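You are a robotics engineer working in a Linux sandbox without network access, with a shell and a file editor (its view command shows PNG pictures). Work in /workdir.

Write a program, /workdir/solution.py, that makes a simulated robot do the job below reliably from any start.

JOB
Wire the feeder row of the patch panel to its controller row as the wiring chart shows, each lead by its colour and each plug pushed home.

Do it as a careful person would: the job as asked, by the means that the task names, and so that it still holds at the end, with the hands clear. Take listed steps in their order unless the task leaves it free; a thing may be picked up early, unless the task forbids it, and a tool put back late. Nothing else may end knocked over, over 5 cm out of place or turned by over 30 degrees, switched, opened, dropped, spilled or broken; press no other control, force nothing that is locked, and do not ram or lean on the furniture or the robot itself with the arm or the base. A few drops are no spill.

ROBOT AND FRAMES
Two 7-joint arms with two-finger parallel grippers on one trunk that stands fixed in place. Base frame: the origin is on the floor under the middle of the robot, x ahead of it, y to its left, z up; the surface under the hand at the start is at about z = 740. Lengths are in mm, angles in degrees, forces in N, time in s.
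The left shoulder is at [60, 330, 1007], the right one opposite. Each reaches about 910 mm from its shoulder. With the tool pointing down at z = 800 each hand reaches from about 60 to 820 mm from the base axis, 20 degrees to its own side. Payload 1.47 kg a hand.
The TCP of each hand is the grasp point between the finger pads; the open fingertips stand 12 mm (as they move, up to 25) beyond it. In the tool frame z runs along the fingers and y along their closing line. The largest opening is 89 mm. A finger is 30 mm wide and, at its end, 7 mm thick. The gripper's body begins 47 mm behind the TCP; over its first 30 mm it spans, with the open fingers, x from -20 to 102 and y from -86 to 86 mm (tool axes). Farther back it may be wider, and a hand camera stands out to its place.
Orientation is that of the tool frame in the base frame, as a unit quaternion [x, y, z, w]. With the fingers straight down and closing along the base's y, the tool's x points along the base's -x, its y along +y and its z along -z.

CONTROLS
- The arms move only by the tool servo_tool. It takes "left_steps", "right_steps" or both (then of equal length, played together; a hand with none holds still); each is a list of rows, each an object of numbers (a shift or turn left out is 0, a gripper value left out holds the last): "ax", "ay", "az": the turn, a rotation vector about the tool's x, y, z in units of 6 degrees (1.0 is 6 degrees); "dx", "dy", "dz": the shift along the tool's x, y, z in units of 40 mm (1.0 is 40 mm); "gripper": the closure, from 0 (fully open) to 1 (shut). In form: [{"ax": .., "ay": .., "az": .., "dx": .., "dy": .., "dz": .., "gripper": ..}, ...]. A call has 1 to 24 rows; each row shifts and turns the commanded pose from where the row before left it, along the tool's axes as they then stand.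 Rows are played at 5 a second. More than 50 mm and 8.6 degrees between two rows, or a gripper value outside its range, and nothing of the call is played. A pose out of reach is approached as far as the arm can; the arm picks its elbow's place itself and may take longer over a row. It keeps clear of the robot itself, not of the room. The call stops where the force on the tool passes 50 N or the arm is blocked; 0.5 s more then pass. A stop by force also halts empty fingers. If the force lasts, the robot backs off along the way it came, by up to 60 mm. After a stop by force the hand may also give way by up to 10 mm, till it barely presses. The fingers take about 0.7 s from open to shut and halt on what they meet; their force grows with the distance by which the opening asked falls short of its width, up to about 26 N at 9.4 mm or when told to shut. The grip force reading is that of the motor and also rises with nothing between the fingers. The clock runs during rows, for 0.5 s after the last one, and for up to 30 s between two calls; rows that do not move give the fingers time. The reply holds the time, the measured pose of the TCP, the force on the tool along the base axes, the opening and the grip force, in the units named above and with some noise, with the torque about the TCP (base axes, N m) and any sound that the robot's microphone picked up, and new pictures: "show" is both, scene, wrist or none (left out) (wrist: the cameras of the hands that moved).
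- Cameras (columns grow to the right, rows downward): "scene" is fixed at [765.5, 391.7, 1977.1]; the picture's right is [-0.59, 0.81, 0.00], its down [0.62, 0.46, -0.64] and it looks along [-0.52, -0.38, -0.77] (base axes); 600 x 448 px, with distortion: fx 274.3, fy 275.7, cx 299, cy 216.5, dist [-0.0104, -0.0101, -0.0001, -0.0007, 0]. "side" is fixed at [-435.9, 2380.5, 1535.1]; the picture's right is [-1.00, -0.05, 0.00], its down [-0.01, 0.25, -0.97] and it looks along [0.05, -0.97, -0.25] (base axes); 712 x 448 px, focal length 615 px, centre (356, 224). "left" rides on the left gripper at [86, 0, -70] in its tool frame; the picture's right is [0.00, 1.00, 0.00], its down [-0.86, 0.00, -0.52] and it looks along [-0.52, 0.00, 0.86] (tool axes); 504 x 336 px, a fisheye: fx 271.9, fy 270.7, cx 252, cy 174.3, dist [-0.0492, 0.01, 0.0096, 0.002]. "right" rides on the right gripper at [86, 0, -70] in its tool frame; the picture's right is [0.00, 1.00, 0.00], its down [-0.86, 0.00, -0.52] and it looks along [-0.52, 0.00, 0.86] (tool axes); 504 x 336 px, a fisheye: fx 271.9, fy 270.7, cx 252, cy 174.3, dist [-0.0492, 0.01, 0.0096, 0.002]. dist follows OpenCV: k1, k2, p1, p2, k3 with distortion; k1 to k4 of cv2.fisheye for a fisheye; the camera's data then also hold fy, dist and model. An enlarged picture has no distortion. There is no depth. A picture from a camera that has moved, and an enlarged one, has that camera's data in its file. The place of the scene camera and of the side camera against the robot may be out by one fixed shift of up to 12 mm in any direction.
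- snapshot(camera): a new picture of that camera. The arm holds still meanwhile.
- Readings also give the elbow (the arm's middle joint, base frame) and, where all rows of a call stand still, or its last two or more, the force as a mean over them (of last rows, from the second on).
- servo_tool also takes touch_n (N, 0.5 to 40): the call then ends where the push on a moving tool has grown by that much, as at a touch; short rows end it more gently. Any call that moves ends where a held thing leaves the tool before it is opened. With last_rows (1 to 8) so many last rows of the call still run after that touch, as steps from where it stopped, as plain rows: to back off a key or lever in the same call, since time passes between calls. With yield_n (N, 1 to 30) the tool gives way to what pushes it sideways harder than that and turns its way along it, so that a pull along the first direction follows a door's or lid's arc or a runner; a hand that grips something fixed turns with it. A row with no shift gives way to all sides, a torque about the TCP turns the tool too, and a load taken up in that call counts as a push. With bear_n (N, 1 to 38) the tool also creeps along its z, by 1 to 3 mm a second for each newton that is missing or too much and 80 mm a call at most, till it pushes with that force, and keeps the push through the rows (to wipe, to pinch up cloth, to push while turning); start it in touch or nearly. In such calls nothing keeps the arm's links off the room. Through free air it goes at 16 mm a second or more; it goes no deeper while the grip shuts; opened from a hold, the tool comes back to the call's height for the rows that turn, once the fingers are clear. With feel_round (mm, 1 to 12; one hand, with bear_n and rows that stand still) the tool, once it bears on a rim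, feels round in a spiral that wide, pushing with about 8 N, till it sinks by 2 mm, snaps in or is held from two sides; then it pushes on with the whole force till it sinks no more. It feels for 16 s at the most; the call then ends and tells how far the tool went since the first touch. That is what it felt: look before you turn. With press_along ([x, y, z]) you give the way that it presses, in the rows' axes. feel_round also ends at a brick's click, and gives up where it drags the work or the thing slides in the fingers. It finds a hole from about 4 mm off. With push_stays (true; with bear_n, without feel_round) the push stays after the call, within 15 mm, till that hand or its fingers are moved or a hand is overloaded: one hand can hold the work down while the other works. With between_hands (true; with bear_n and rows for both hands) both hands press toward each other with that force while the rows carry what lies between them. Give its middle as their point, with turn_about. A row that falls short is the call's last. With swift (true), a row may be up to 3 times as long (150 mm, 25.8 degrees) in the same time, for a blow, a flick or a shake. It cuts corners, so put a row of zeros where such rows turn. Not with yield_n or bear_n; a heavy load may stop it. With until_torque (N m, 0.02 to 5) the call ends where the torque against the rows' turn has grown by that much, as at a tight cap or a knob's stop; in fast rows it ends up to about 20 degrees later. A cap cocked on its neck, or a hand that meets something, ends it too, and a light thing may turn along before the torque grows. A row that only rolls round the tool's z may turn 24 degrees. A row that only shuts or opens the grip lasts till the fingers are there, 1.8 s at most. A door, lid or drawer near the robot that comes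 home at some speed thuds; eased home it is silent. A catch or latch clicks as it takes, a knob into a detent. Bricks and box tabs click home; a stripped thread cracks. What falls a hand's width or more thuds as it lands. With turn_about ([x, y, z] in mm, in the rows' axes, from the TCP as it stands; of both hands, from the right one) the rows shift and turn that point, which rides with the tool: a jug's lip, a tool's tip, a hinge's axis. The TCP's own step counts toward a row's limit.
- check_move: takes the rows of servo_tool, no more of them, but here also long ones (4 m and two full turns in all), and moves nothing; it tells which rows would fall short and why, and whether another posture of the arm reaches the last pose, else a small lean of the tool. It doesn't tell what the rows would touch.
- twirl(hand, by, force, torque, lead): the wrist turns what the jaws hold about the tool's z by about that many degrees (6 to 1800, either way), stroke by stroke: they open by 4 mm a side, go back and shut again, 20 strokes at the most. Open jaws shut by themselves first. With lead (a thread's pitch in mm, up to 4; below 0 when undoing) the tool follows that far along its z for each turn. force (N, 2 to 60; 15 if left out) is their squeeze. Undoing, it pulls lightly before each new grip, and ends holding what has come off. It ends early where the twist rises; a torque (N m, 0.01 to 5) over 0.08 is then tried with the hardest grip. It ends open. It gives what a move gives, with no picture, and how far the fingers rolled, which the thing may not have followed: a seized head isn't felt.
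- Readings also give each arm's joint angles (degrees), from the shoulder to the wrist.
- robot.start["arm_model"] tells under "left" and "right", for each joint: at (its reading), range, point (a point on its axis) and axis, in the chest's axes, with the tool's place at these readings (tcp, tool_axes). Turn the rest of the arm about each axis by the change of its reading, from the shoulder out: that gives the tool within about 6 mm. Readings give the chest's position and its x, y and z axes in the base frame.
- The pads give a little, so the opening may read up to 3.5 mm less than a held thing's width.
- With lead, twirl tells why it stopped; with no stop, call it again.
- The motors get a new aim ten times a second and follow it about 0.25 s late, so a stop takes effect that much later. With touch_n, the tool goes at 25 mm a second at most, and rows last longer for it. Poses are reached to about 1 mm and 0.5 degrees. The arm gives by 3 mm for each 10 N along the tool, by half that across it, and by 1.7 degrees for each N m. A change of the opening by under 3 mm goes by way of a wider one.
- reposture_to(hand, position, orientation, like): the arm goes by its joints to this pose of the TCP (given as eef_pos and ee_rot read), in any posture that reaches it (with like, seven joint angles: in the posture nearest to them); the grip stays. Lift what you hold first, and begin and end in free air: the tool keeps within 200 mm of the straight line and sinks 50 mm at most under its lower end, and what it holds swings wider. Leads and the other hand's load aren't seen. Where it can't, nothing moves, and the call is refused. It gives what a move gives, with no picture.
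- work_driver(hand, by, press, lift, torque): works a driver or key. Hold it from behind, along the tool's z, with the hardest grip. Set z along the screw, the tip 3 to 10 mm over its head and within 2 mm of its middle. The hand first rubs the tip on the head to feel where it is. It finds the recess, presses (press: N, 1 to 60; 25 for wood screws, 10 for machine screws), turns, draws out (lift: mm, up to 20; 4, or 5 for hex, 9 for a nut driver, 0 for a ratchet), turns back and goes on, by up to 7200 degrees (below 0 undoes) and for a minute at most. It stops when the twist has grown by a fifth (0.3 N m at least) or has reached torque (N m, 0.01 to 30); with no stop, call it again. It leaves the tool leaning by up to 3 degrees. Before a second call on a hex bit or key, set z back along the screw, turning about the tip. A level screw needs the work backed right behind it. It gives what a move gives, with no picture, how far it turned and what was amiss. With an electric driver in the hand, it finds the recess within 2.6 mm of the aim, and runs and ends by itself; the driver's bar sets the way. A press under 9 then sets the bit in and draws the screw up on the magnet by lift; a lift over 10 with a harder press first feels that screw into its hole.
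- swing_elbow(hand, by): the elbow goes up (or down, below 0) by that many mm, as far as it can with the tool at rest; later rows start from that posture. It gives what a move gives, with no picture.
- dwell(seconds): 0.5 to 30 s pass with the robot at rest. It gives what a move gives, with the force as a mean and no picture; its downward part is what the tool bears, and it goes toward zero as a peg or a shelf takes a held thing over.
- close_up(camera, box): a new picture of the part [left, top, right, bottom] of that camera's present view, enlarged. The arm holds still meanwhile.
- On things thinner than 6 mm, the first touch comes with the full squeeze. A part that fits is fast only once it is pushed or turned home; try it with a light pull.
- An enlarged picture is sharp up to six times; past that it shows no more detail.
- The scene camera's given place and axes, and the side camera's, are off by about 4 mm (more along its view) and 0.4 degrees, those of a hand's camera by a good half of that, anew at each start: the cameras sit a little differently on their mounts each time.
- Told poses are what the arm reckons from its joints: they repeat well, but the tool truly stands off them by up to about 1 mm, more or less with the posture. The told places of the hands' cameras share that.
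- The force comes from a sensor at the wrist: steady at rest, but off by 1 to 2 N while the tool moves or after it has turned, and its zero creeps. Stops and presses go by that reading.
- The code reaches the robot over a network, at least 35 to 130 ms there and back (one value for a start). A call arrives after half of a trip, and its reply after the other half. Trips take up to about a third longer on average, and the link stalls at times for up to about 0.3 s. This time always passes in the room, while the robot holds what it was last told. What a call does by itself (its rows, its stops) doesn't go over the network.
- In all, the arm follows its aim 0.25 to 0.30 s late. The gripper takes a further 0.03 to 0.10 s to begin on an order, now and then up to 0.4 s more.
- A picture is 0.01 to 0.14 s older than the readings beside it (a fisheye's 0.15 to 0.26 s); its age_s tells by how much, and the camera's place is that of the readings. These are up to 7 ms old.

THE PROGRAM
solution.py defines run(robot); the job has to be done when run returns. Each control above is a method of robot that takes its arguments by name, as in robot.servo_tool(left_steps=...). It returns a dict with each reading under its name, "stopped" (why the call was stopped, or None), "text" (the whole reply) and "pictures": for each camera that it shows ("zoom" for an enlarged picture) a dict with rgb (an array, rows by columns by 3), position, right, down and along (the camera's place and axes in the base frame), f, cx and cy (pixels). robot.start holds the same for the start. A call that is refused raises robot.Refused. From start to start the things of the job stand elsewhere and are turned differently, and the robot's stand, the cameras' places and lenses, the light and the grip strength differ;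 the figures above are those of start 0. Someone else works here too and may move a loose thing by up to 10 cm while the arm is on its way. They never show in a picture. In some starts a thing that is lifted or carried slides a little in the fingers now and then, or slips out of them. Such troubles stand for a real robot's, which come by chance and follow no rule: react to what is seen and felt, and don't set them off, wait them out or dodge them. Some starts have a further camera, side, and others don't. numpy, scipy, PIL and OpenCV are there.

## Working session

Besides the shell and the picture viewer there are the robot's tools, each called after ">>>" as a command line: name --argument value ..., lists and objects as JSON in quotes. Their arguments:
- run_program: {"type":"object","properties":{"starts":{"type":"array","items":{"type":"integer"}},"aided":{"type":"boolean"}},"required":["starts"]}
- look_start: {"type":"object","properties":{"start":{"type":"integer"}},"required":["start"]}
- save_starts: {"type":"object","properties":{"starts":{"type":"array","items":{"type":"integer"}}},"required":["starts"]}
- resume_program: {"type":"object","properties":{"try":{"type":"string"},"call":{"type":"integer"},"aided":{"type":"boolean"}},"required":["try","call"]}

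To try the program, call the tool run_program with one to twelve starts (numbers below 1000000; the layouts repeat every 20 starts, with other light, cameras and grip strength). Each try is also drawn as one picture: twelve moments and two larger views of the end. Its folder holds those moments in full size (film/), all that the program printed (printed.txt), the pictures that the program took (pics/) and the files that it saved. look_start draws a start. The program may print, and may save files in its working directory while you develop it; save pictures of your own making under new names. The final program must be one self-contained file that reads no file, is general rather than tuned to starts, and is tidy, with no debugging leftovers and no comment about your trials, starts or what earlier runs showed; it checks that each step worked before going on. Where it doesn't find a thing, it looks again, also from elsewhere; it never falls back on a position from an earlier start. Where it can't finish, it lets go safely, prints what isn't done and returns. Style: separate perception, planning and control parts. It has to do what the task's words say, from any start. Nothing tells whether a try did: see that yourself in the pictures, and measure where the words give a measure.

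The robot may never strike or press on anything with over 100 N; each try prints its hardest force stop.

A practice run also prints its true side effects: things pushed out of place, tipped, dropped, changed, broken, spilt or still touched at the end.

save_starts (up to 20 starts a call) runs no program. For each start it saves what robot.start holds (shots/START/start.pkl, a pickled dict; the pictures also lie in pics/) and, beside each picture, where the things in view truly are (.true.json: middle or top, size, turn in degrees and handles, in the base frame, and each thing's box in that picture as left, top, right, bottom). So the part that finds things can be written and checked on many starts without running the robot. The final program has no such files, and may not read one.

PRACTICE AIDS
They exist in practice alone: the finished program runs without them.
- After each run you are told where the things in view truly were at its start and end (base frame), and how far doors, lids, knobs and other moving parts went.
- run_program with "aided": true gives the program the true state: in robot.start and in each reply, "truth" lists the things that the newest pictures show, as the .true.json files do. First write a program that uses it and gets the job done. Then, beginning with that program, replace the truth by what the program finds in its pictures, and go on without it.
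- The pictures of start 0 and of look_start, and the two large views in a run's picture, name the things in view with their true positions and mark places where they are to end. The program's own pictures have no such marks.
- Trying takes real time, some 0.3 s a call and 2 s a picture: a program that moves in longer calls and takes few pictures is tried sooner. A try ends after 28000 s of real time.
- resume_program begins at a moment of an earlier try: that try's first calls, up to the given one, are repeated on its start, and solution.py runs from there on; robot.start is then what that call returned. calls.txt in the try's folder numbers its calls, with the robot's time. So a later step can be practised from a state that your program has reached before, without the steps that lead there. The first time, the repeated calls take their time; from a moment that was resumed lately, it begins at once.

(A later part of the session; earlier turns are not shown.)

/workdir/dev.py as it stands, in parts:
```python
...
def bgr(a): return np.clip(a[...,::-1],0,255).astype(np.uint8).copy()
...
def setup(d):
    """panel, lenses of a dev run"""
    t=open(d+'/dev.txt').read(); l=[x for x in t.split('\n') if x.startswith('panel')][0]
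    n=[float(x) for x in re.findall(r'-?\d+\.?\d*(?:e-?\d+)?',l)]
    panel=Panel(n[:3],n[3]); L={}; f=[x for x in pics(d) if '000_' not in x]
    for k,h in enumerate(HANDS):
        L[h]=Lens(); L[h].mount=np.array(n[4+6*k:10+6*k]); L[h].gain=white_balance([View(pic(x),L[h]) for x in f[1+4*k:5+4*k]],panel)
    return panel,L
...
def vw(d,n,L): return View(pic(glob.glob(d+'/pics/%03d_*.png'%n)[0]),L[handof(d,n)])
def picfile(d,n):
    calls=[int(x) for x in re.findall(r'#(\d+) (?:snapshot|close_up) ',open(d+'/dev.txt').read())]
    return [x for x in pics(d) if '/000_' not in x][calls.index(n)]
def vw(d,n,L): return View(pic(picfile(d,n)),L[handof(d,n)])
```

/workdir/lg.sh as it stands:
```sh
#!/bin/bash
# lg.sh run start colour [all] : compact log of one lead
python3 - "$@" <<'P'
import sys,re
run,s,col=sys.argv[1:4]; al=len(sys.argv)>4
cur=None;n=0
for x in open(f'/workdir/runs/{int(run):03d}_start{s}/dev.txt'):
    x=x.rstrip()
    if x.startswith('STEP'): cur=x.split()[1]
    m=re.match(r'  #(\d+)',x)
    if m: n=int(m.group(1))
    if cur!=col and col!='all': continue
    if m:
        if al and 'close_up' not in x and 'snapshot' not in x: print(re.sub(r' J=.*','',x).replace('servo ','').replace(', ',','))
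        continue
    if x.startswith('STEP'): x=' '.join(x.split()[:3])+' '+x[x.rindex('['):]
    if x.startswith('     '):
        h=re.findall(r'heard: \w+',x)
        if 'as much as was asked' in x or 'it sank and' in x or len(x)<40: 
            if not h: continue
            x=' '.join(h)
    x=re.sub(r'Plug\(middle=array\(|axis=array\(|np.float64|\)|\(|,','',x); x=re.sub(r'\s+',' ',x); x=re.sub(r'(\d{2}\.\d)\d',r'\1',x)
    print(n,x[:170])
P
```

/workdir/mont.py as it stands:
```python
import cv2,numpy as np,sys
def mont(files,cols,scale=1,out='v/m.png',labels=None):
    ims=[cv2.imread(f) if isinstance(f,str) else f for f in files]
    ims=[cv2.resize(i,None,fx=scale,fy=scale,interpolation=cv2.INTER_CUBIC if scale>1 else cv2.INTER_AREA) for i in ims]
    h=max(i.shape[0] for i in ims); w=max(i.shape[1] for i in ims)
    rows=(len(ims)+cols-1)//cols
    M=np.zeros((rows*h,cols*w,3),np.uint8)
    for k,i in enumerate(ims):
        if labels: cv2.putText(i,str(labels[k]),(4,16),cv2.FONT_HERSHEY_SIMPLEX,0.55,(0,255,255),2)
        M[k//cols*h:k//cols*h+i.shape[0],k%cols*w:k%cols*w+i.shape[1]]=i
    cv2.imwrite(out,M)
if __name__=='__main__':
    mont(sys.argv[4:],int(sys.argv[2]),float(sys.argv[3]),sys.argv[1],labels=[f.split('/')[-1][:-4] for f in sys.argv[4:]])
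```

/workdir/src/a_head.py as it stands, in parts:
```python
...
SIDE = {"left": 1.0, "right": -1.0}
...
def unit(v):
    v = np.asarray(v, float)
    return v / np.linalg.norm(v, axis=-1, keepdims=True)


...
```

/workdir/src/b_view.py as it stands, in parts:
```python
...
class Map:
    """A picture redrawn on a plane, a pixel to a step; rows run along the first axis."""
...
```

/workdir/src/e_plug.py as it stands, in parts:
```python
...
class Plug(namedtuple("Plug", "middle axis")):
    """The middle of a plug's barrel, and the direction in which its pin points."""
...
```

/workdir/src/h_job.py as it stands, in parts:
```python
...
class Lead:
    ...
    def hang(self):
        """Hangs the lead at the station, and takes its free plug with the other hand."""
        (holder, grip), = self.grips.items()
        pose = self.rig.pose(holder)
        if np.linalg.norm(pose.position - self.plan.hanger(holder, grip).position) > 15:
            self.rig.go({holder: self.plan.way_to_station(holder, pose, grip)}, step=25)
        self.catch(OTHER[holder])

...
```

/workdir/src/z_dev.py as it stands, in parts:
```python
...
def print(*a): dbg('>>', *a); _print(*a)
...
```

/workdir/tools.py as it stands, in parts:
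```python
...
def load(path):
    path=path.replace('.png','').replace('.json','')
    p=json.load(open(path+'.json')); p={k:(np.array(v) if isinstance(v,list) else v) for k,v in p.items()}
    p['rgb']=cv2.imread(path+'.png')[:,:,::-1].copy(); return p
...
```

```bash
cd /workdir; ./lg.sh 13 0 yellow | grep -v "zoom\|near\|confirm" | head -64
```

```text
303 STEP yellow set []
303 candidate yellow 1.0 [ 544.9 -108.9 747.6] [-0.61 -0.79 0. ]
307 pick right -1.0 [ 544.4 -110.1 748.9] [-0.57 -0.82 0.05] [0.37 0.47 0.15 0.1 0.65 0.75 0.13 0.1]
312 STEP yellow set ['right']
315 hanging [478.6 1.99 825.3] [-0.06 -0.09 -0.99]
323 held left [ 3.24 0.15 22.4] 36.1 tip [20.9 0.36 46.7] 0.93
323 STEP yellow set ['right']
329 hanging [471.3 8.61 824.3] [-0.07 0.04 -1. ]
337 held right [ 3.98 1.65 23. ] 37.0 tip [22.0 1.36 46.9] 0.87
337 STEP yellow set []
339 held right [ 3.72 1.41 22.8] 37.5 tip [22. 0.99 46.6] 0.98
341 held right [ 2.9 1.61 23.7] 38.8 tip [21.6 1.16 47.1] 0.85
341 hole [0. 0. 0.]
343 entered 7.1 [-1. -0.3 3.4] [-0.22 0.94 -7.12]
344 pushed 8.7 [0.3 0.5 3.8] [-0.36 0.81 -8.7 ] []
345 pushed 9.9 [-1.7 -1.2 10.2] [-0.2 1. -9.9] []
346 pushed 11.4 [-3.2 -1.1 14.1] [ 0.13 1.6 -11.4] []
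347 pushed 13.1 [-1.3 0.1 12.7] [ 0.38 1.99 -13.1 ] []
348 pushed 14.0 [-1.9 -0.8 18.6] [ 0.35 2.35 -13.9] []
349 pushed 14.3 [-2.9 -2. 23.8] [ 0.37 2.98 -14.3] []
350 pushed 15.1 [-3. -2. 28.3] [ 0.61 3.1 -15.0] []
352 held right [ 2.02 1.88 23.4] 40.2 tip [21.3 1.51 46.3] 0.81
354 held right [ 1.93 1.57 23.6] 40.6 tip [21.4 1.23 46.4] 0.73
354 hole [-0.29 0.18 0.43]
356 entered 6.4 [-1.4 1. 3.1] [ 0.22 1.18 -6.88]
357 pushed 8.8 [-0.6 1.5 4.1] [ 0.34 1.57 -9.26] []
358 pushed 10.2 [-2.1 -1.5 11.8] [ 0.44 1.47 -10.6] []
359 pushed 11.7 [-2.6 -2.2 14.8] [ 0.37 1.44 -12.1] []
360 pushed 13.4 [-1.5 -1.7 16.5] [ 0.51 1.94 -13.8] []
361 pushed 14.2 [-2.5 -3.2 22.7] [ 0.73 2.66 -14.6] []
362 pushed 14.8 [-2.4 -4.5 28.8] [ 0.76 3.2 -15.2 ] []
364 held right [ 1.56 1.74 23.1] 41.5 tip [21.4 1.42 45.5] 0.81
366 held right [ 1.26 1.66 23.3] 41.3 tip [21.0 1.35 45.8] 0.74
366 hole [-0.34 0.2 0.49]
368 entered 6.6 [-0.4 2.8 3.9] [ 0.04 1.62 -7.13]
369 pushed 9.0 [-0.8 0.6 3. ] [ 0.33 1.55 -9.48] []
370 pushed 10.5 [-1.7 -2.4 10.7] [ 0.13 1.34 -11.0] []
371 pushed 11.8 [-2.2 -1.4 14.8] [ 0.4 1.83 -12.2] []
372 pushed 13.5 [-0.4 0.3 12.8] [ 0.64 2.32 -14.0] []
373 pushed 14.1 [-2. -3.4 23.7] [ 0.71 2.71 -14.5] []
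374 pushed 14.8 [-2.1 -4.1 29. ] [ 0.78 3.37 -15.2] []
375 >> yellow lead: a plug would not go home
375 STEP yellow set []
377 held right [ 0.67 1.56 22.6] 43.7 tip [21.3 1.28 44.3] 0.8
379 held right [ 0.69 1.99 22.7] 45.6 tip [22.1 1.82 43.7] 0.71
379 hole [-0.63 0.17 0.45]
381 entered 1.5 [-0.9 -0.3 1.1] [ 0.44 0.61 -1.93]
382 felt 10.3 [0.1 0.6 0.3] [ 0.29 0.4 -10.7]
383 pushed 10.2 [-2. -1.5 7.2] [ 0.18 0.36 -10.6] []
384 pushed 10.9 [-4.3 -3.3 14.4] [ 0.08 0.79 -11.3] []
385 pushed 12.8 [-2.2 -2.2 13.6] [ 0.17 1.26 -13.3 ] []
386 pushed 13.4 [-2. -2.5 18. ] [ 0.24 1.57 -13.8] []
387 pushed 14.2 [-4.7 -2.7 24.5] [ 0.27 2.08 -14.6] []
389 held right [ 0.69 2.02 22.5] 47.6 tip [22.8 1.89 42.8 ] 0.77
391 held right [ 0.49 1.98 22.6] 50.2 tip [23.5 1.83 41.8] 0.71
391 hole [-0.55 0.25 0.68]
393 entered 6.6 [-0.9 -0.1 2.9] [-0.01 0.7 -7.31]
394 pushed 8.4 [-0.9 0.2 3.1] [ 0.29 0.4 -9.11] []
395 pushed 10.0 [-0.3 -0.5 6.9] [ 0.08 0.51 -10.6] []
396 pushed 12.3 [-1.9 -2.7 10.4] [ -0.07 0.47 -12.9] []
397 pushed 12.8 [-1.3 -2.8 13.8] [ -0.03 0.54 -13.5] []
398 pushed 13.3 [-2.7 -4.6 21.4] [ 0.22 0.5 -14. ] []
399 pushed 13.8 [-2.8 -5.5 27.7] [ 0.36 0.96 -14.4] []
401 held right [ 0.89 1.9 22.2] 48.5 tip [23.3 1.59 42.1] 0.82
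```

```bash
cd /workdir; cat > pm.sh <<'E'
#!/bin/bash
# pm.sh run start cols scale n... : montage of the pictures of these calls
python3 - "$@" <<'P'
import sys
from dev import *
run,s,cols,sc=sys.argv[1:5]; d=f'runs/{int(run):03d}_start{s}'
ims=[cv2.imread(picfile(d,int(n))) for n in sys.argv[5:]]
mont(ims,int(cols),float(sc),'v/a.png',sys.argv[5:])
P
E
chmod +x pm.sh; ./pm.sh 13 0 3 0.8 339 341 352 354 366 391
```

```text
(no output)
```

View /workdir/v/a.png

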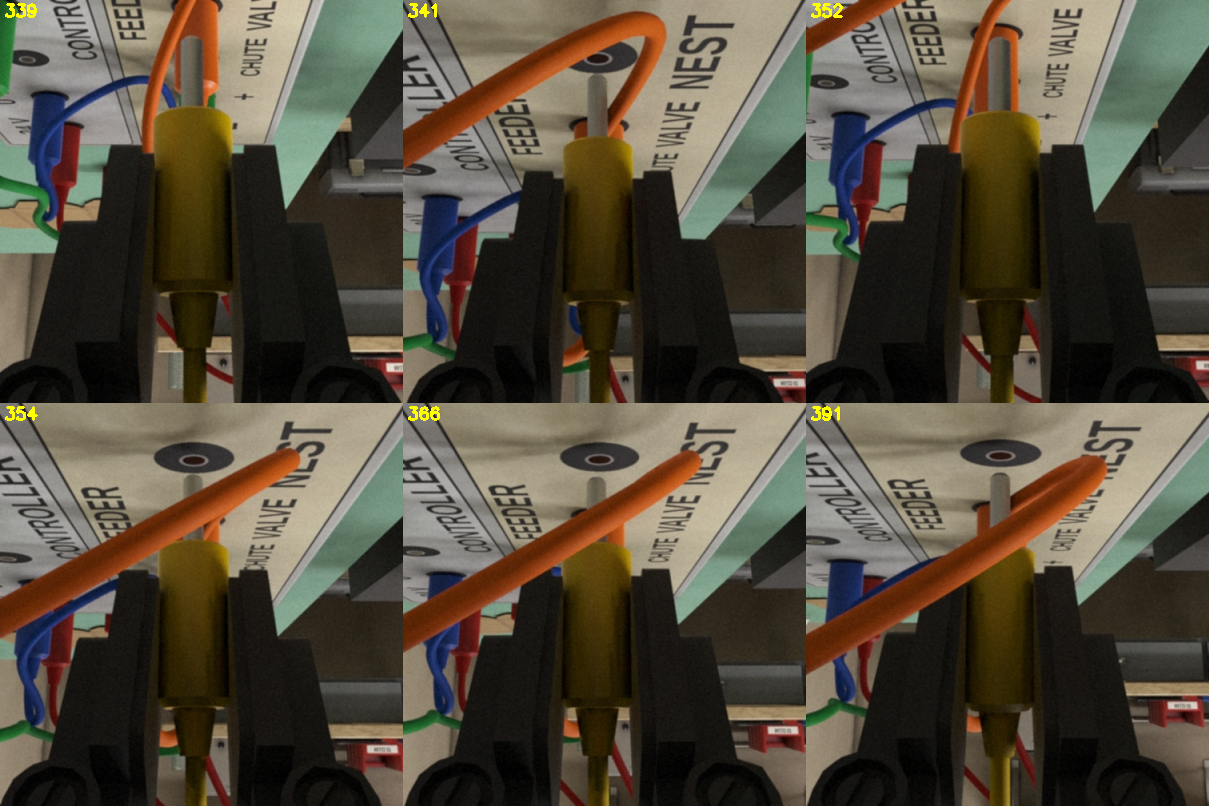

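```bash
cd /workdir; ./lg.sh 13 8 orange | grep "held\|hole" | tail -6; python3 - <<'E'
from dev import *
ims=[cv2.imread(picfile('runs/013_start8',n)) for n in (134,136)]+[cv2.imread(picfile('runs/013_start15',n)) for n in (469,471)]
mont(ims,4,0.7,'v/a.png')
E
ls runs/013_start15/film | tail -4
```

```text
325 held right [ 4.33 -1.02 22.4] 38.0 tip [22.7 -0.64 46.0] 0.93
327 held right [ 4.42 -0.98 22.6] 38.4 tip [23.0 -0.63 46.1] 0.9
327 hole [-0.66 0.07 0.16]
340 held left [ 5.41 0.41 21.6] 35.3 tip [22.7 0.48 46.1] 0.79
342 held left [ 5.05 0.49 21.9] 37.0 tip [23.1 0.5 45.8] 0.89
342 hole [-0.14 -0.67 0.89]
08_389s.png
09_483s.png
10_667s.png
11_733s.png
```

View /workdir/v/a.png

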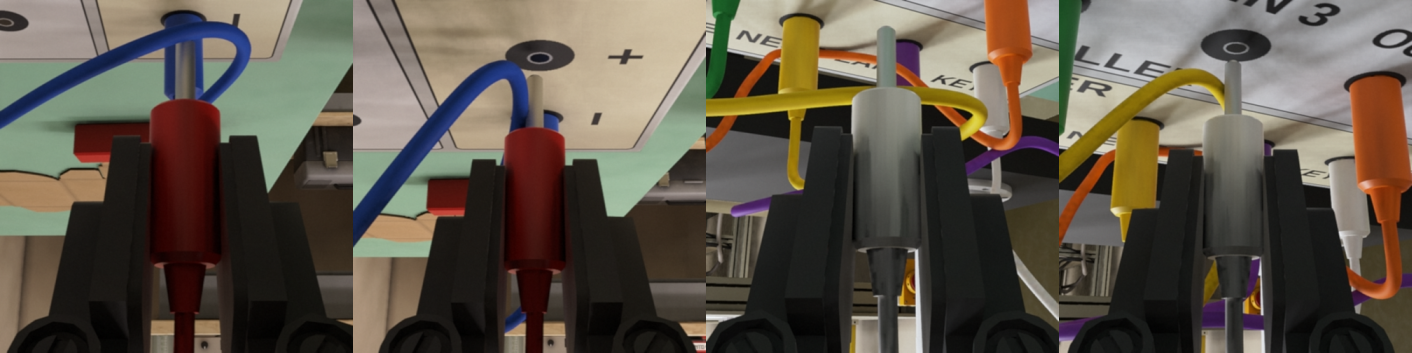

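```bash
cd /workdir; cat > t_x.py <<'E'
from dev import *
ims=[];lab=[]
for s in (19,6,15,0,5,8):
    d=f'runs/013_start{s}'; panel,L=setup(d); t=open(d+'/dev.txt').read()
    best={}
    col=None
    for x in t.split('\n'):
        if x.startswith('STEP'): col=x.split()[1]
        m=re.match(r'  #(\d+) snapshot (\w+)',x)
        if m and col:
            p=json.load(open(picfile(d,int(m.group(1)))[:-4]+'.json')); pos=np.array(p['position']); al=np.array(p['along'])
            dd=unit(panel.middle-pos); 
            sc=-dd[2]+0.3*(dd@al)
            if al[2]<-0.8 and sc>best.get(col,(0,))[0]: best[col]=(sc,int(m.group(1)))
    for c,(sc,n) in sorted(best.items(),key=lambda kv:-kv[1][0]-0.0006*kv[1][1])[:2]:
        v=vw(d,n,L); m=Map(v,panel.middle,(130,230),0.9,((-1,0,0),(0,-1,0))); ims.append(bgr(m.rgb)); lab.append(f'{s} before {c}')
mont(ims,3,1,'v/a.png',lab)
E
python3 t_x.py
```

```text
(no output)
```

View /workdir/v/a.png

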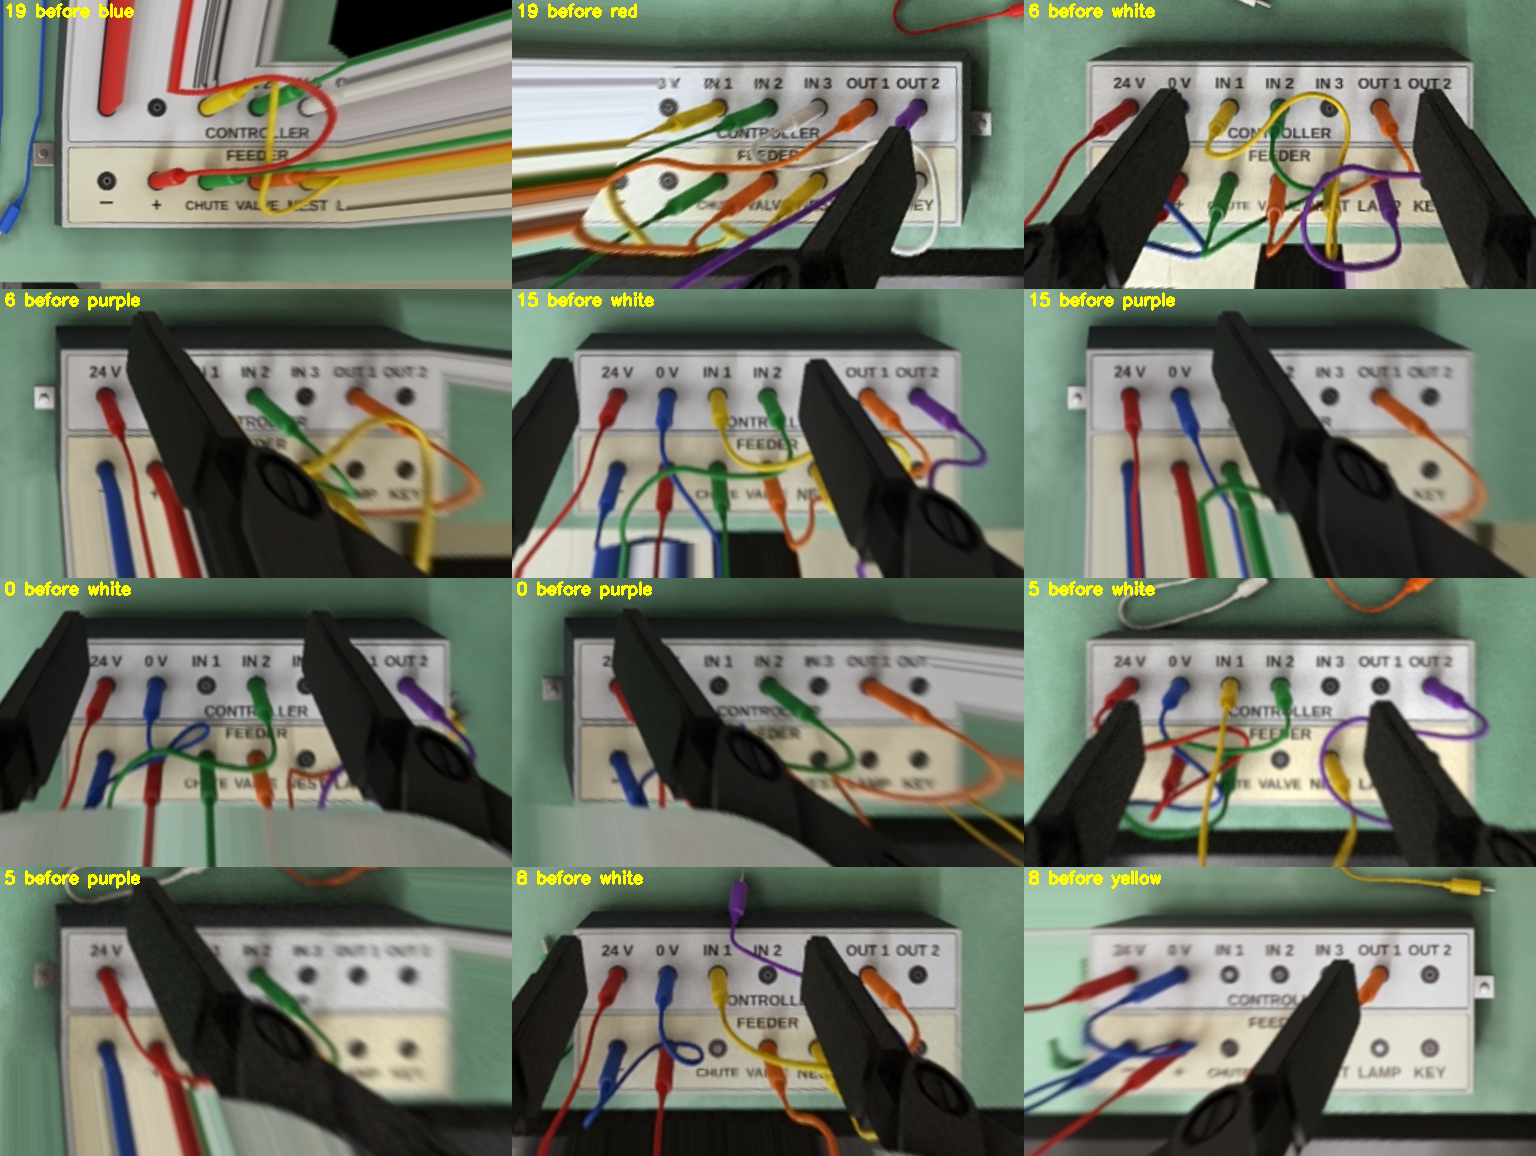

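```bash
cd /workdir; ls runs/013_start0; cat > t_par.py <<'E'
from dev import *
END={0:dict(red=(302,242,864),blue=(321,198,807),green=(329,172,838),white=(349,4,855),orange=(307,55,808)),
8:dict(red=(303,241,867),blue=(314,205,815),yellow=(337,80,827),white=(297,46,845),orange=(330,86,853)),
15:dict(red=(450,200,855),blue=(451,143,830),yellow=(492,39,815),green=(476,121,841),white=(487,-38,870),orange=(454,5,810)),
19:dict(red=(328,-17,839),blue=(333,46,863),yellow=(300,-78,828),green=(324,-66,876),white=(332,-211,833),orange=(334,-116,849)),
6:dict(red=(402,142,864),blue=(403,95,829),yellow=(454,-12,822),green=(408,8,817),white=(422,-76,872),orange=(409,-46,811)),
5:dict(red=(331,188,833),blue=(303,196,822),yellow=(305,129,860),green=(324,171,839),white=(299,45,852))}
W=dict(blue=(0,1),red=(1,0),green=(2,3),orange=(3,5),yellow=(4,2),purple=(5,6),white=(6,4))
def P(x):
    n=[float(v) for v in re.findall(r'-?\d+\.\d*',x)]; return Plug(np.array(n[:3]),np.array(n[3:6]))
rows=[]
for s,E in END.items():
    d=f'runs/013_start{s}'; panel,L=setup(d); conf=[]; last={}; hang={}
    for x in open(d+'/dev.txt'):
        if x.startswith('STEP'): col=x.split()[1]
        if x.startswith('candidate'): conf=[]
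        if x.startswith('confirm') and float(x.split()[-2])>0.5: conf.append(P(x))
        if x.startswith('pick'):
            p=P(x[x.index('Plug'):]); o=[c for c in conf if np.linalg.norm(c.middle-p.middle)>8]
            last[col]=(x.split()[1],x.split()[2],np.sign(np.cross(p.axis,o[0].middle-p.middle)[2]) if o else 0); hang[col]=[]
        if x.startswith('  near'): q=P(x); hang[col].append((round(q.middle[0]-panel.middle[0]-156),q.axis[0]))
    for c,m in E.items():
        f,k=panel.sockets[0,W[c][0]],panel.sockets[1,W[c][1]]; h,fa,su=last[c]
        rows.append((c,s,h,fa,'ux',-SIDE[h]*su,'lean left',round(np.cross(unit(k-f),np.array(m)-(f+k)/2)[2]),'z',m[2],hang[c]))
for r in sorted(rows): print(*r)
E
python3 t_par.py | sed 's/np.float64//g'
```

```text
calls.txt
dev.txt
film
film.png
log.pkl
pics
printed.txt
solution.py
blue 0 left -1.0 ux -1.0 lean left -21 z 807 [(4, (0.2)), (24, (0.11))]
blue 5 left 1.0 ux -1.0 lean left -33 z 822 [(-4, (-0.05)), (-1, (0.04))]
blue 6 left -1.0 ux -1.0 lean left -36 z 829 [(-13, (-0.06)), (2, (0.04))]
blue 8 left -1.0 ux -1.0 lean left -22 z 815 [(-6, (-0.05)), (1, (0.04))]
blue 15 left -1.0 ux -1.0 lean left -37 z 830 [(6, (-0.04)), (-5, (0.03))]
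blue 19 left -1.0 ux -1.0 lean left 24 z 863 [(1, (-0.23)), (-7, (0.11))]
green 0 left 1.0 ux 1.0 lean left 36 z 838 [(3, (0.05)), (-4, (-0.05))]
green 5 left 1.0 ux 1.0 lean left 32 z 839 [(7, (0.05)), (-6, (-0.05))]
green 6 left 1.0 ux -1.0 lean left -30 z 817 [(-7, (-0.05)), (-2, (0.01))]
green 15 left 1.0 ux 1.0 lean left 33 z 841 [(16, (0.04)), (-3, (-0.02))]
green 19 left 1.0 ux 1.0 lean left 0 z 876 [(8, (0.07)), (-5, (-0.05))]
orange 0 right 1.0 ux -1.0 lean left -19 z 808 [(-10, (-0.06)), (7, (0.06))]
orange 6 right -1.0 ux -1.0 lean left -20 z 811 [(-7, (-0.02)), (0, (0.02))]
orange 8 right -1.0 ux 1.0 lean left 15 z 853 [(13, (0.02)), (-1, (0.1))]
orange 15 right -1.0 ux -1.0 lean left -22 z 810 [(7, (-0.04)), (-3, (0.05))]
orange 19 right -1.0 ux -1.0 lean left 19 z 849 [(-9, (-0.06)), (2, (0.05))]
red 0 right -1.0 ux 1.0 lean left 29 z 864 [(6, (0.06)), (-1, (-0.03))]
red 5 right 1.0 ux -1.0 lean left -32 z 833 [(-10, (-0.05)), (-2, (0.04))]
red 6 right 1.0 ux 1.0 lean left 29 z 864 [(7, (0.05)), (-2, (-0.04))]
red 8 right 1.0 ux 1.0 lean left 28 z 867 [(7, (0.03)), (3, (-0.03))]
red 15 right 1.0 ux 1.0 lean left 36 z 855 [(15, (0.04)), (-6, (-0.02))]
red 19 right 1.0 ux 1.0 lean left -36 z 839 [(8, (0.05)), (0, (-0.02))]
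white 0 left 1.0 ux -1.0 lean left -29 z 855 [(-9, (-0.04)), (3, (0.04))]
white 5 left 1.0 ux 1.0 lean left 35 z 852 [(-6, (0.17)), (6, (-0.11))]
white 6 left 1.0 ux 1.0 lean left 4 z 872 [(-8, (-0.07)), (-7, (0.0))]
white 8 left 1.0 ux -1.0 lean left 39 z 845 [(5, (0.06)), (7, (-0.02))]
white 15 left 1.0 ux -1.0 lean left -16 z 870 [(-1, (-0.04)), (-2, (0.03))]
white 19 right 1.0 ux 1.0 lean left -25 z 833 [(8, (0.06)), (0, (-0.03))]
yellow 5 right 1.0 ux 1.0 lean left 27 z 860 [(19, (-0.08)), (-13, (0.12))]
yellow 6 right 1.0 ux -1.0 lean left -37 z 822 [(-13, (0.15)), (10, (-0.07))]
yellow 8 right 1.0 ux -1.0 lean left -26 z 827 [(-4, (-0.04)), (-1, (0.03))]
yellow 15 right 1.0 ux -1.0 lean left -27 z 815 [(5, (-0.03)), (-4, (0.03))]
yellow 19 right 1.0 ux -1.0 lean left 26 z 828 [(-7, (-0.05)), (-1, (0.05))]
```

```bash
cd /workdir && ls -la src && cat mk.sh && wc -l src/* && cat src/a_head.py src/b_view.py
```

```text
total 96
drwxr-xr-x 2 agent agent  4096 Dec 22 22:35 .
drwxr-xr-x 8 agent agent  4096 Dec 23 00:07 ..
-rw-r--r-- 1 agent agent  2554 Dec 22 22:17 a_head.py
-rw-r--r-- 1 agent agent  4926 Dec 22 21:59 b_view.py
-rw-r--r-- 1 agent agent  5498 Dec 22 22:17 c_panel.py
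-rw-r--r-- 1 agent agent  1712 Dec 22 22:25 d_colour.py
-rw-r--r-- 1 agent agent  8509 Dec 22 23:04 e_plug.py
-rw-r--r-- 1 agent agent  7280 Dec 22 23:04 e_sight.py
-rw-r--r-- 1 agent agent  8065 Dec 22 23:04 f_plan.py
-rw-r--r-- 1 agent agent  6016 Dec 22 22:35 g_control.py
-rw-r--r-- 1 agent agent 15886 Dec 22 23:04 h_job.py
-rw-r--r-- 1 agent agent  1259 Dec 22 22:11 x_data1.py
-rw-r--r-- 1 agent agent    10 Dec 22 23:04 x_lim.py
-rw-r--r-- 1 agent agent  2131 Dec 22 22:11 z_dev.py
#!/bin/bash
# mk.sh [x-file] : development build;  mk.sh final : clean build
cd /workdir
if [ "$1" = final ]; then cat src/[a-w]_*.py > solution.py; else cat src/[a-w]_*.py $1 src/z_dev.py > solution.py; fi
python3 -m pyflakes solution.py 2>/dev/null | head; python3 -c "import ast;ast.parse(open('solution.py').read())"; wc -l solution.py
   88 src/a_head.py
  110 src/b_view.py
  116 src/c_panel.py
   35 src/d_colour.py
  162 src/e_plug.py
  144 src/e_sight.py
  158 src/f_plan.py
  123 src/g_control.py
  343 src/h_job.py
   26 src/x_data1.py
    1 src/x_lim.py
   42 src/z_dev.py
 1348 total
"""Wires the feeder row of a patch panel to its controller row as the chart shows.

Lengths are in mm and angles in degrees, in the base frame unless a name says otherwise.
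"""
from collections import namedtuple

import cv2
import numpy as np
from scipy import ndimage
from scipy.optimize import least_squares, linear_sum_assignment
from scipy.spatial.transform import Rotation

HANDS = ("left", "right")
OTHER = {"left": "right", "right": "left"}
SIDE = {"left": 1.0, "right": -1.0}
UP = np.array([0.0, 0.0, 1.0])

# The panel.
TABLE_HEIGHT = 740.0
PANEL_HEIGHT = 40.0
PANEL_HALF = np.array([66.0, 166.0])
FEEDER, CONTROLLER = 0, 1
COLUMNS = 7
SOCKET_PITCH = 45.0
ROW_GAP = 66.0
SOCKET_RADIUS = 8.5

# The hands.
FULL_OPENING = 88.8
FINGER_END = 25.0
FINGER_HALF_WIDTH = 15.0
CAMERA_IN_TOOL = np.array([86.0, 0.0, -70.0])


class Trouble(Exception):
    """A step did not work out."""


def unit(v):
    v = np.asarray(v, float)
    return v / np.linalg.norm(v, axis=-1, keepdims=True)


def heading(degrees):
    """The level unit vector with this azimuth."""
    return np.array([np.cos(np.radians(degrees)), np.sin(np.radians(degrees)), 0.0])


def azimuth(v):
    return float(np.degrees(np.arctan2(v[1], v[0])))


def unwrap(angle, near):
    return near + (angle - near + 180.0) % 360.0 - 180.0


def attitude(yaw, pitch, roll=0.0):
    """Tool axes. Yaw is the azimuth of the hand's camera, and at pitch 0 the fingers point down.

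    With a positive pitch they point towards the camera's side; roll tips them to the left of it.
    """
    turn = Rotation.from_euler("ZYX", [yaw, -pitch, roll], degrees=True).as_matrix()
    return turn * [1.0, -1.0, -1.0]


class Pose(namedtuple("Pose", "position yaw pitch roll", defaults=(0.0, 0.0))):
    """A pose of the TCP; see attitude for its angles."""

    @classmethod
    def placing(cls, tool_point, point, yaw, pitch=0.0, roll=0.0):
        """The pose that puts a point of the tool at a given place."""
        return cls(np.asarray(point, float) - attitude(yaw, pitch, roll) @ tool_point, yaw, pitch, roll)

    @property
    def axes(self):
        return attitude(self.yaw, self.pitch, self.roll)

    def shifted(self, by):
        return self._replace(position=self.position + by)

    def to_base(self, tool_point):
        return self.position + np.asarray(tool_point) @ self.axes.T

    def to_tool(self, point):
        return (np.asarray(point) - self.position) @ self.axes

    def towards(self, other, share):
        return Pose(*(a + (b - a) * share for a, b in zip(self, other)))


# --------------------------------------------------------------------------------------
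# Perception: cameras
# --------------------------------------------------------------------------------------

class Lens:
    """What has been learnt about one camera: how it sits on its mount, and its colour cast."""

    def __init__(self):
        self.mount = np.zeros(6)
        self.gain = np.ones(3)


class View:
    """A picture with the camera that took it."""

    def __init__(self, picture, lens=None):
        lens = lens or Lens()
        self.picture = picture
        self.rgb = np.asarray(picture["rgb"], np.float32) * lens.gain.astype(np.float32)
        self.size = np.array(self.rgb.shape[1::-1])
        self.focal = np.array([picture["f"], picture.get("fy", picture["f"])], float)
        self.centre = np.array([picture["cx"], picture["cy"]], float)
        self.dist = picture["dist"] if picture.get("model") == "fisheye" else None
        self.remount(lens.mount)

    def remount(self, mount):
        axes = np.column_stack([self.picture[k] for k in ("right", "down", "along")]).astype(float)
        self.position = np.asarray(self.picture["position"], float) + axes @ mount[:3]
        self.axes = axes @ Rotation.from_rotvec(mount[3:], degrees=True).as_matrix()

    def _fisheye(self, angle):
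        return angle * np.polyval([*self.dist[3::-1], 1.0], angle ** 2)

    def project(self, points):
        local = (np.asarray(points, float) - self.position) @ self.axes
        flat, depth = local[..., :2], local[..., 2:]
        if self.dist is None:
            return self.centre + self.focal * flat / np.maximum(depth, 1e-3)
        radius = np.linalg.norm(flat, axis=-1, keepdims=True) + 1e-9
        return self.centre + self.focal * flat / radius * self._fisheye(np.arctan2(radius, depth))

    def ray(self, pixels):
        flat = (np.asarray(pixels, float) - self.centre) / self.focal
        radius = np.linalg.norm(flat, axis=-1, keepdims=True) + 1e-9
        angle = np.arctan(radius)
        if self.dist is not None:
            angle = radius.copy()
            for _ in range(8):
                angle = angle * radius / self._fisheye(angle)
        return np.concatenate([flat / radius * np.sin(angle), np.cos(angle)], -1) @ self.axes.T

    def on_level(self, pixels, height):
        ray = self.ray(pixels)
        return self.position + ray * (height - self.position[2]) / ray[..., 2:]

    def inside(self, pixels, margin=1.0):
        return np.all((pixels >= margin) & (pixels <= self.size - 1 - margin), axis=-1)

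    def sample(self, pixels, image=None):
        """The image (the picture, if none is given) at an array of pixels with two leading axes."""
        pixels = np.asarray(pixels, np.float32)
        return cv2.remap(self.rgb if image is None else image, pixels[..., 0], pixels[..., 1],
                         cv2.INTER_LINEAR, borderMode=cv2.BORDER_REPLICATE)

    def box_round(self, points, margin):
        """The square of the picture that shows these points, with a margin in pixels."""
        pixels = self.project(points).reshape(-1, 2)
        low, high = pixels.min(0), pixels.max(0)
        half = np.clip((high - low).max() / 2 + margin, 42, self.size[1] / 2)
        middle = np.clip((low + high) / 2, half, self.size - half)
        return [int(round(v)) for v in (*(middle - half), *(middle + half))]


class Map:
    """A picture redrawn on a plane, a pixel to a step; rows run along the first axis."""

    def __init__(self, view, middle, half, step=1.0, axes=((1, 0, 0), (0, 1, 0))):
        self.axes = np.array(axes, float) * step
        count = (2 * np.asarray(half) / step).astype(int) + 1
        self.origin = np.asarray(middle, float) - (count - 1) / 2 @ self.axes
        self.points = self.place(np.moveaxis(np.indices(count), 0, -1))
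        pixels = view.project(self.points)
        self.seen = view.inside(pixels)
        self.rgb = view.sample(pixels)

    def place(self, cells):
        return self.origin + np.asarray(cells, float) @ self.axes


def peaks(score, spacing, least, most):
    """Cells of the strongest local maxima, the best first."""
    cells = np.argwhere((score >= ndimage.maximum_filter(score, spacing)) & (score > least))
    return cells[np.argsort(-score[tuple(cells.T)])[:most]]


def ring_mean(image, inner, outer):
    radius = np.hypot(*(np.indices((2 * int(outer) + 1,) * 2) - int(outer)))
    kernel = ((radius >= inner) & (radius <= outer)).astype(np.float32)
    return cv2.filter2D(image, -1, kernel / kernel.sum())


def crest(values):
    """Where each row of values peaks, between its samples, and how high."""
    rows = np.arange(len(values))
    best = np.argmax(values[:, 1:-1], axis=1) + 1
    before, top, after = (values[rows, best + k] for k in (-1, 0, 1))
    bend = np.minimum(before - 2 * top + after, -1e-9)
    return best + np.clip(0.5 * (before - after) / bend, -1, 1), top
```

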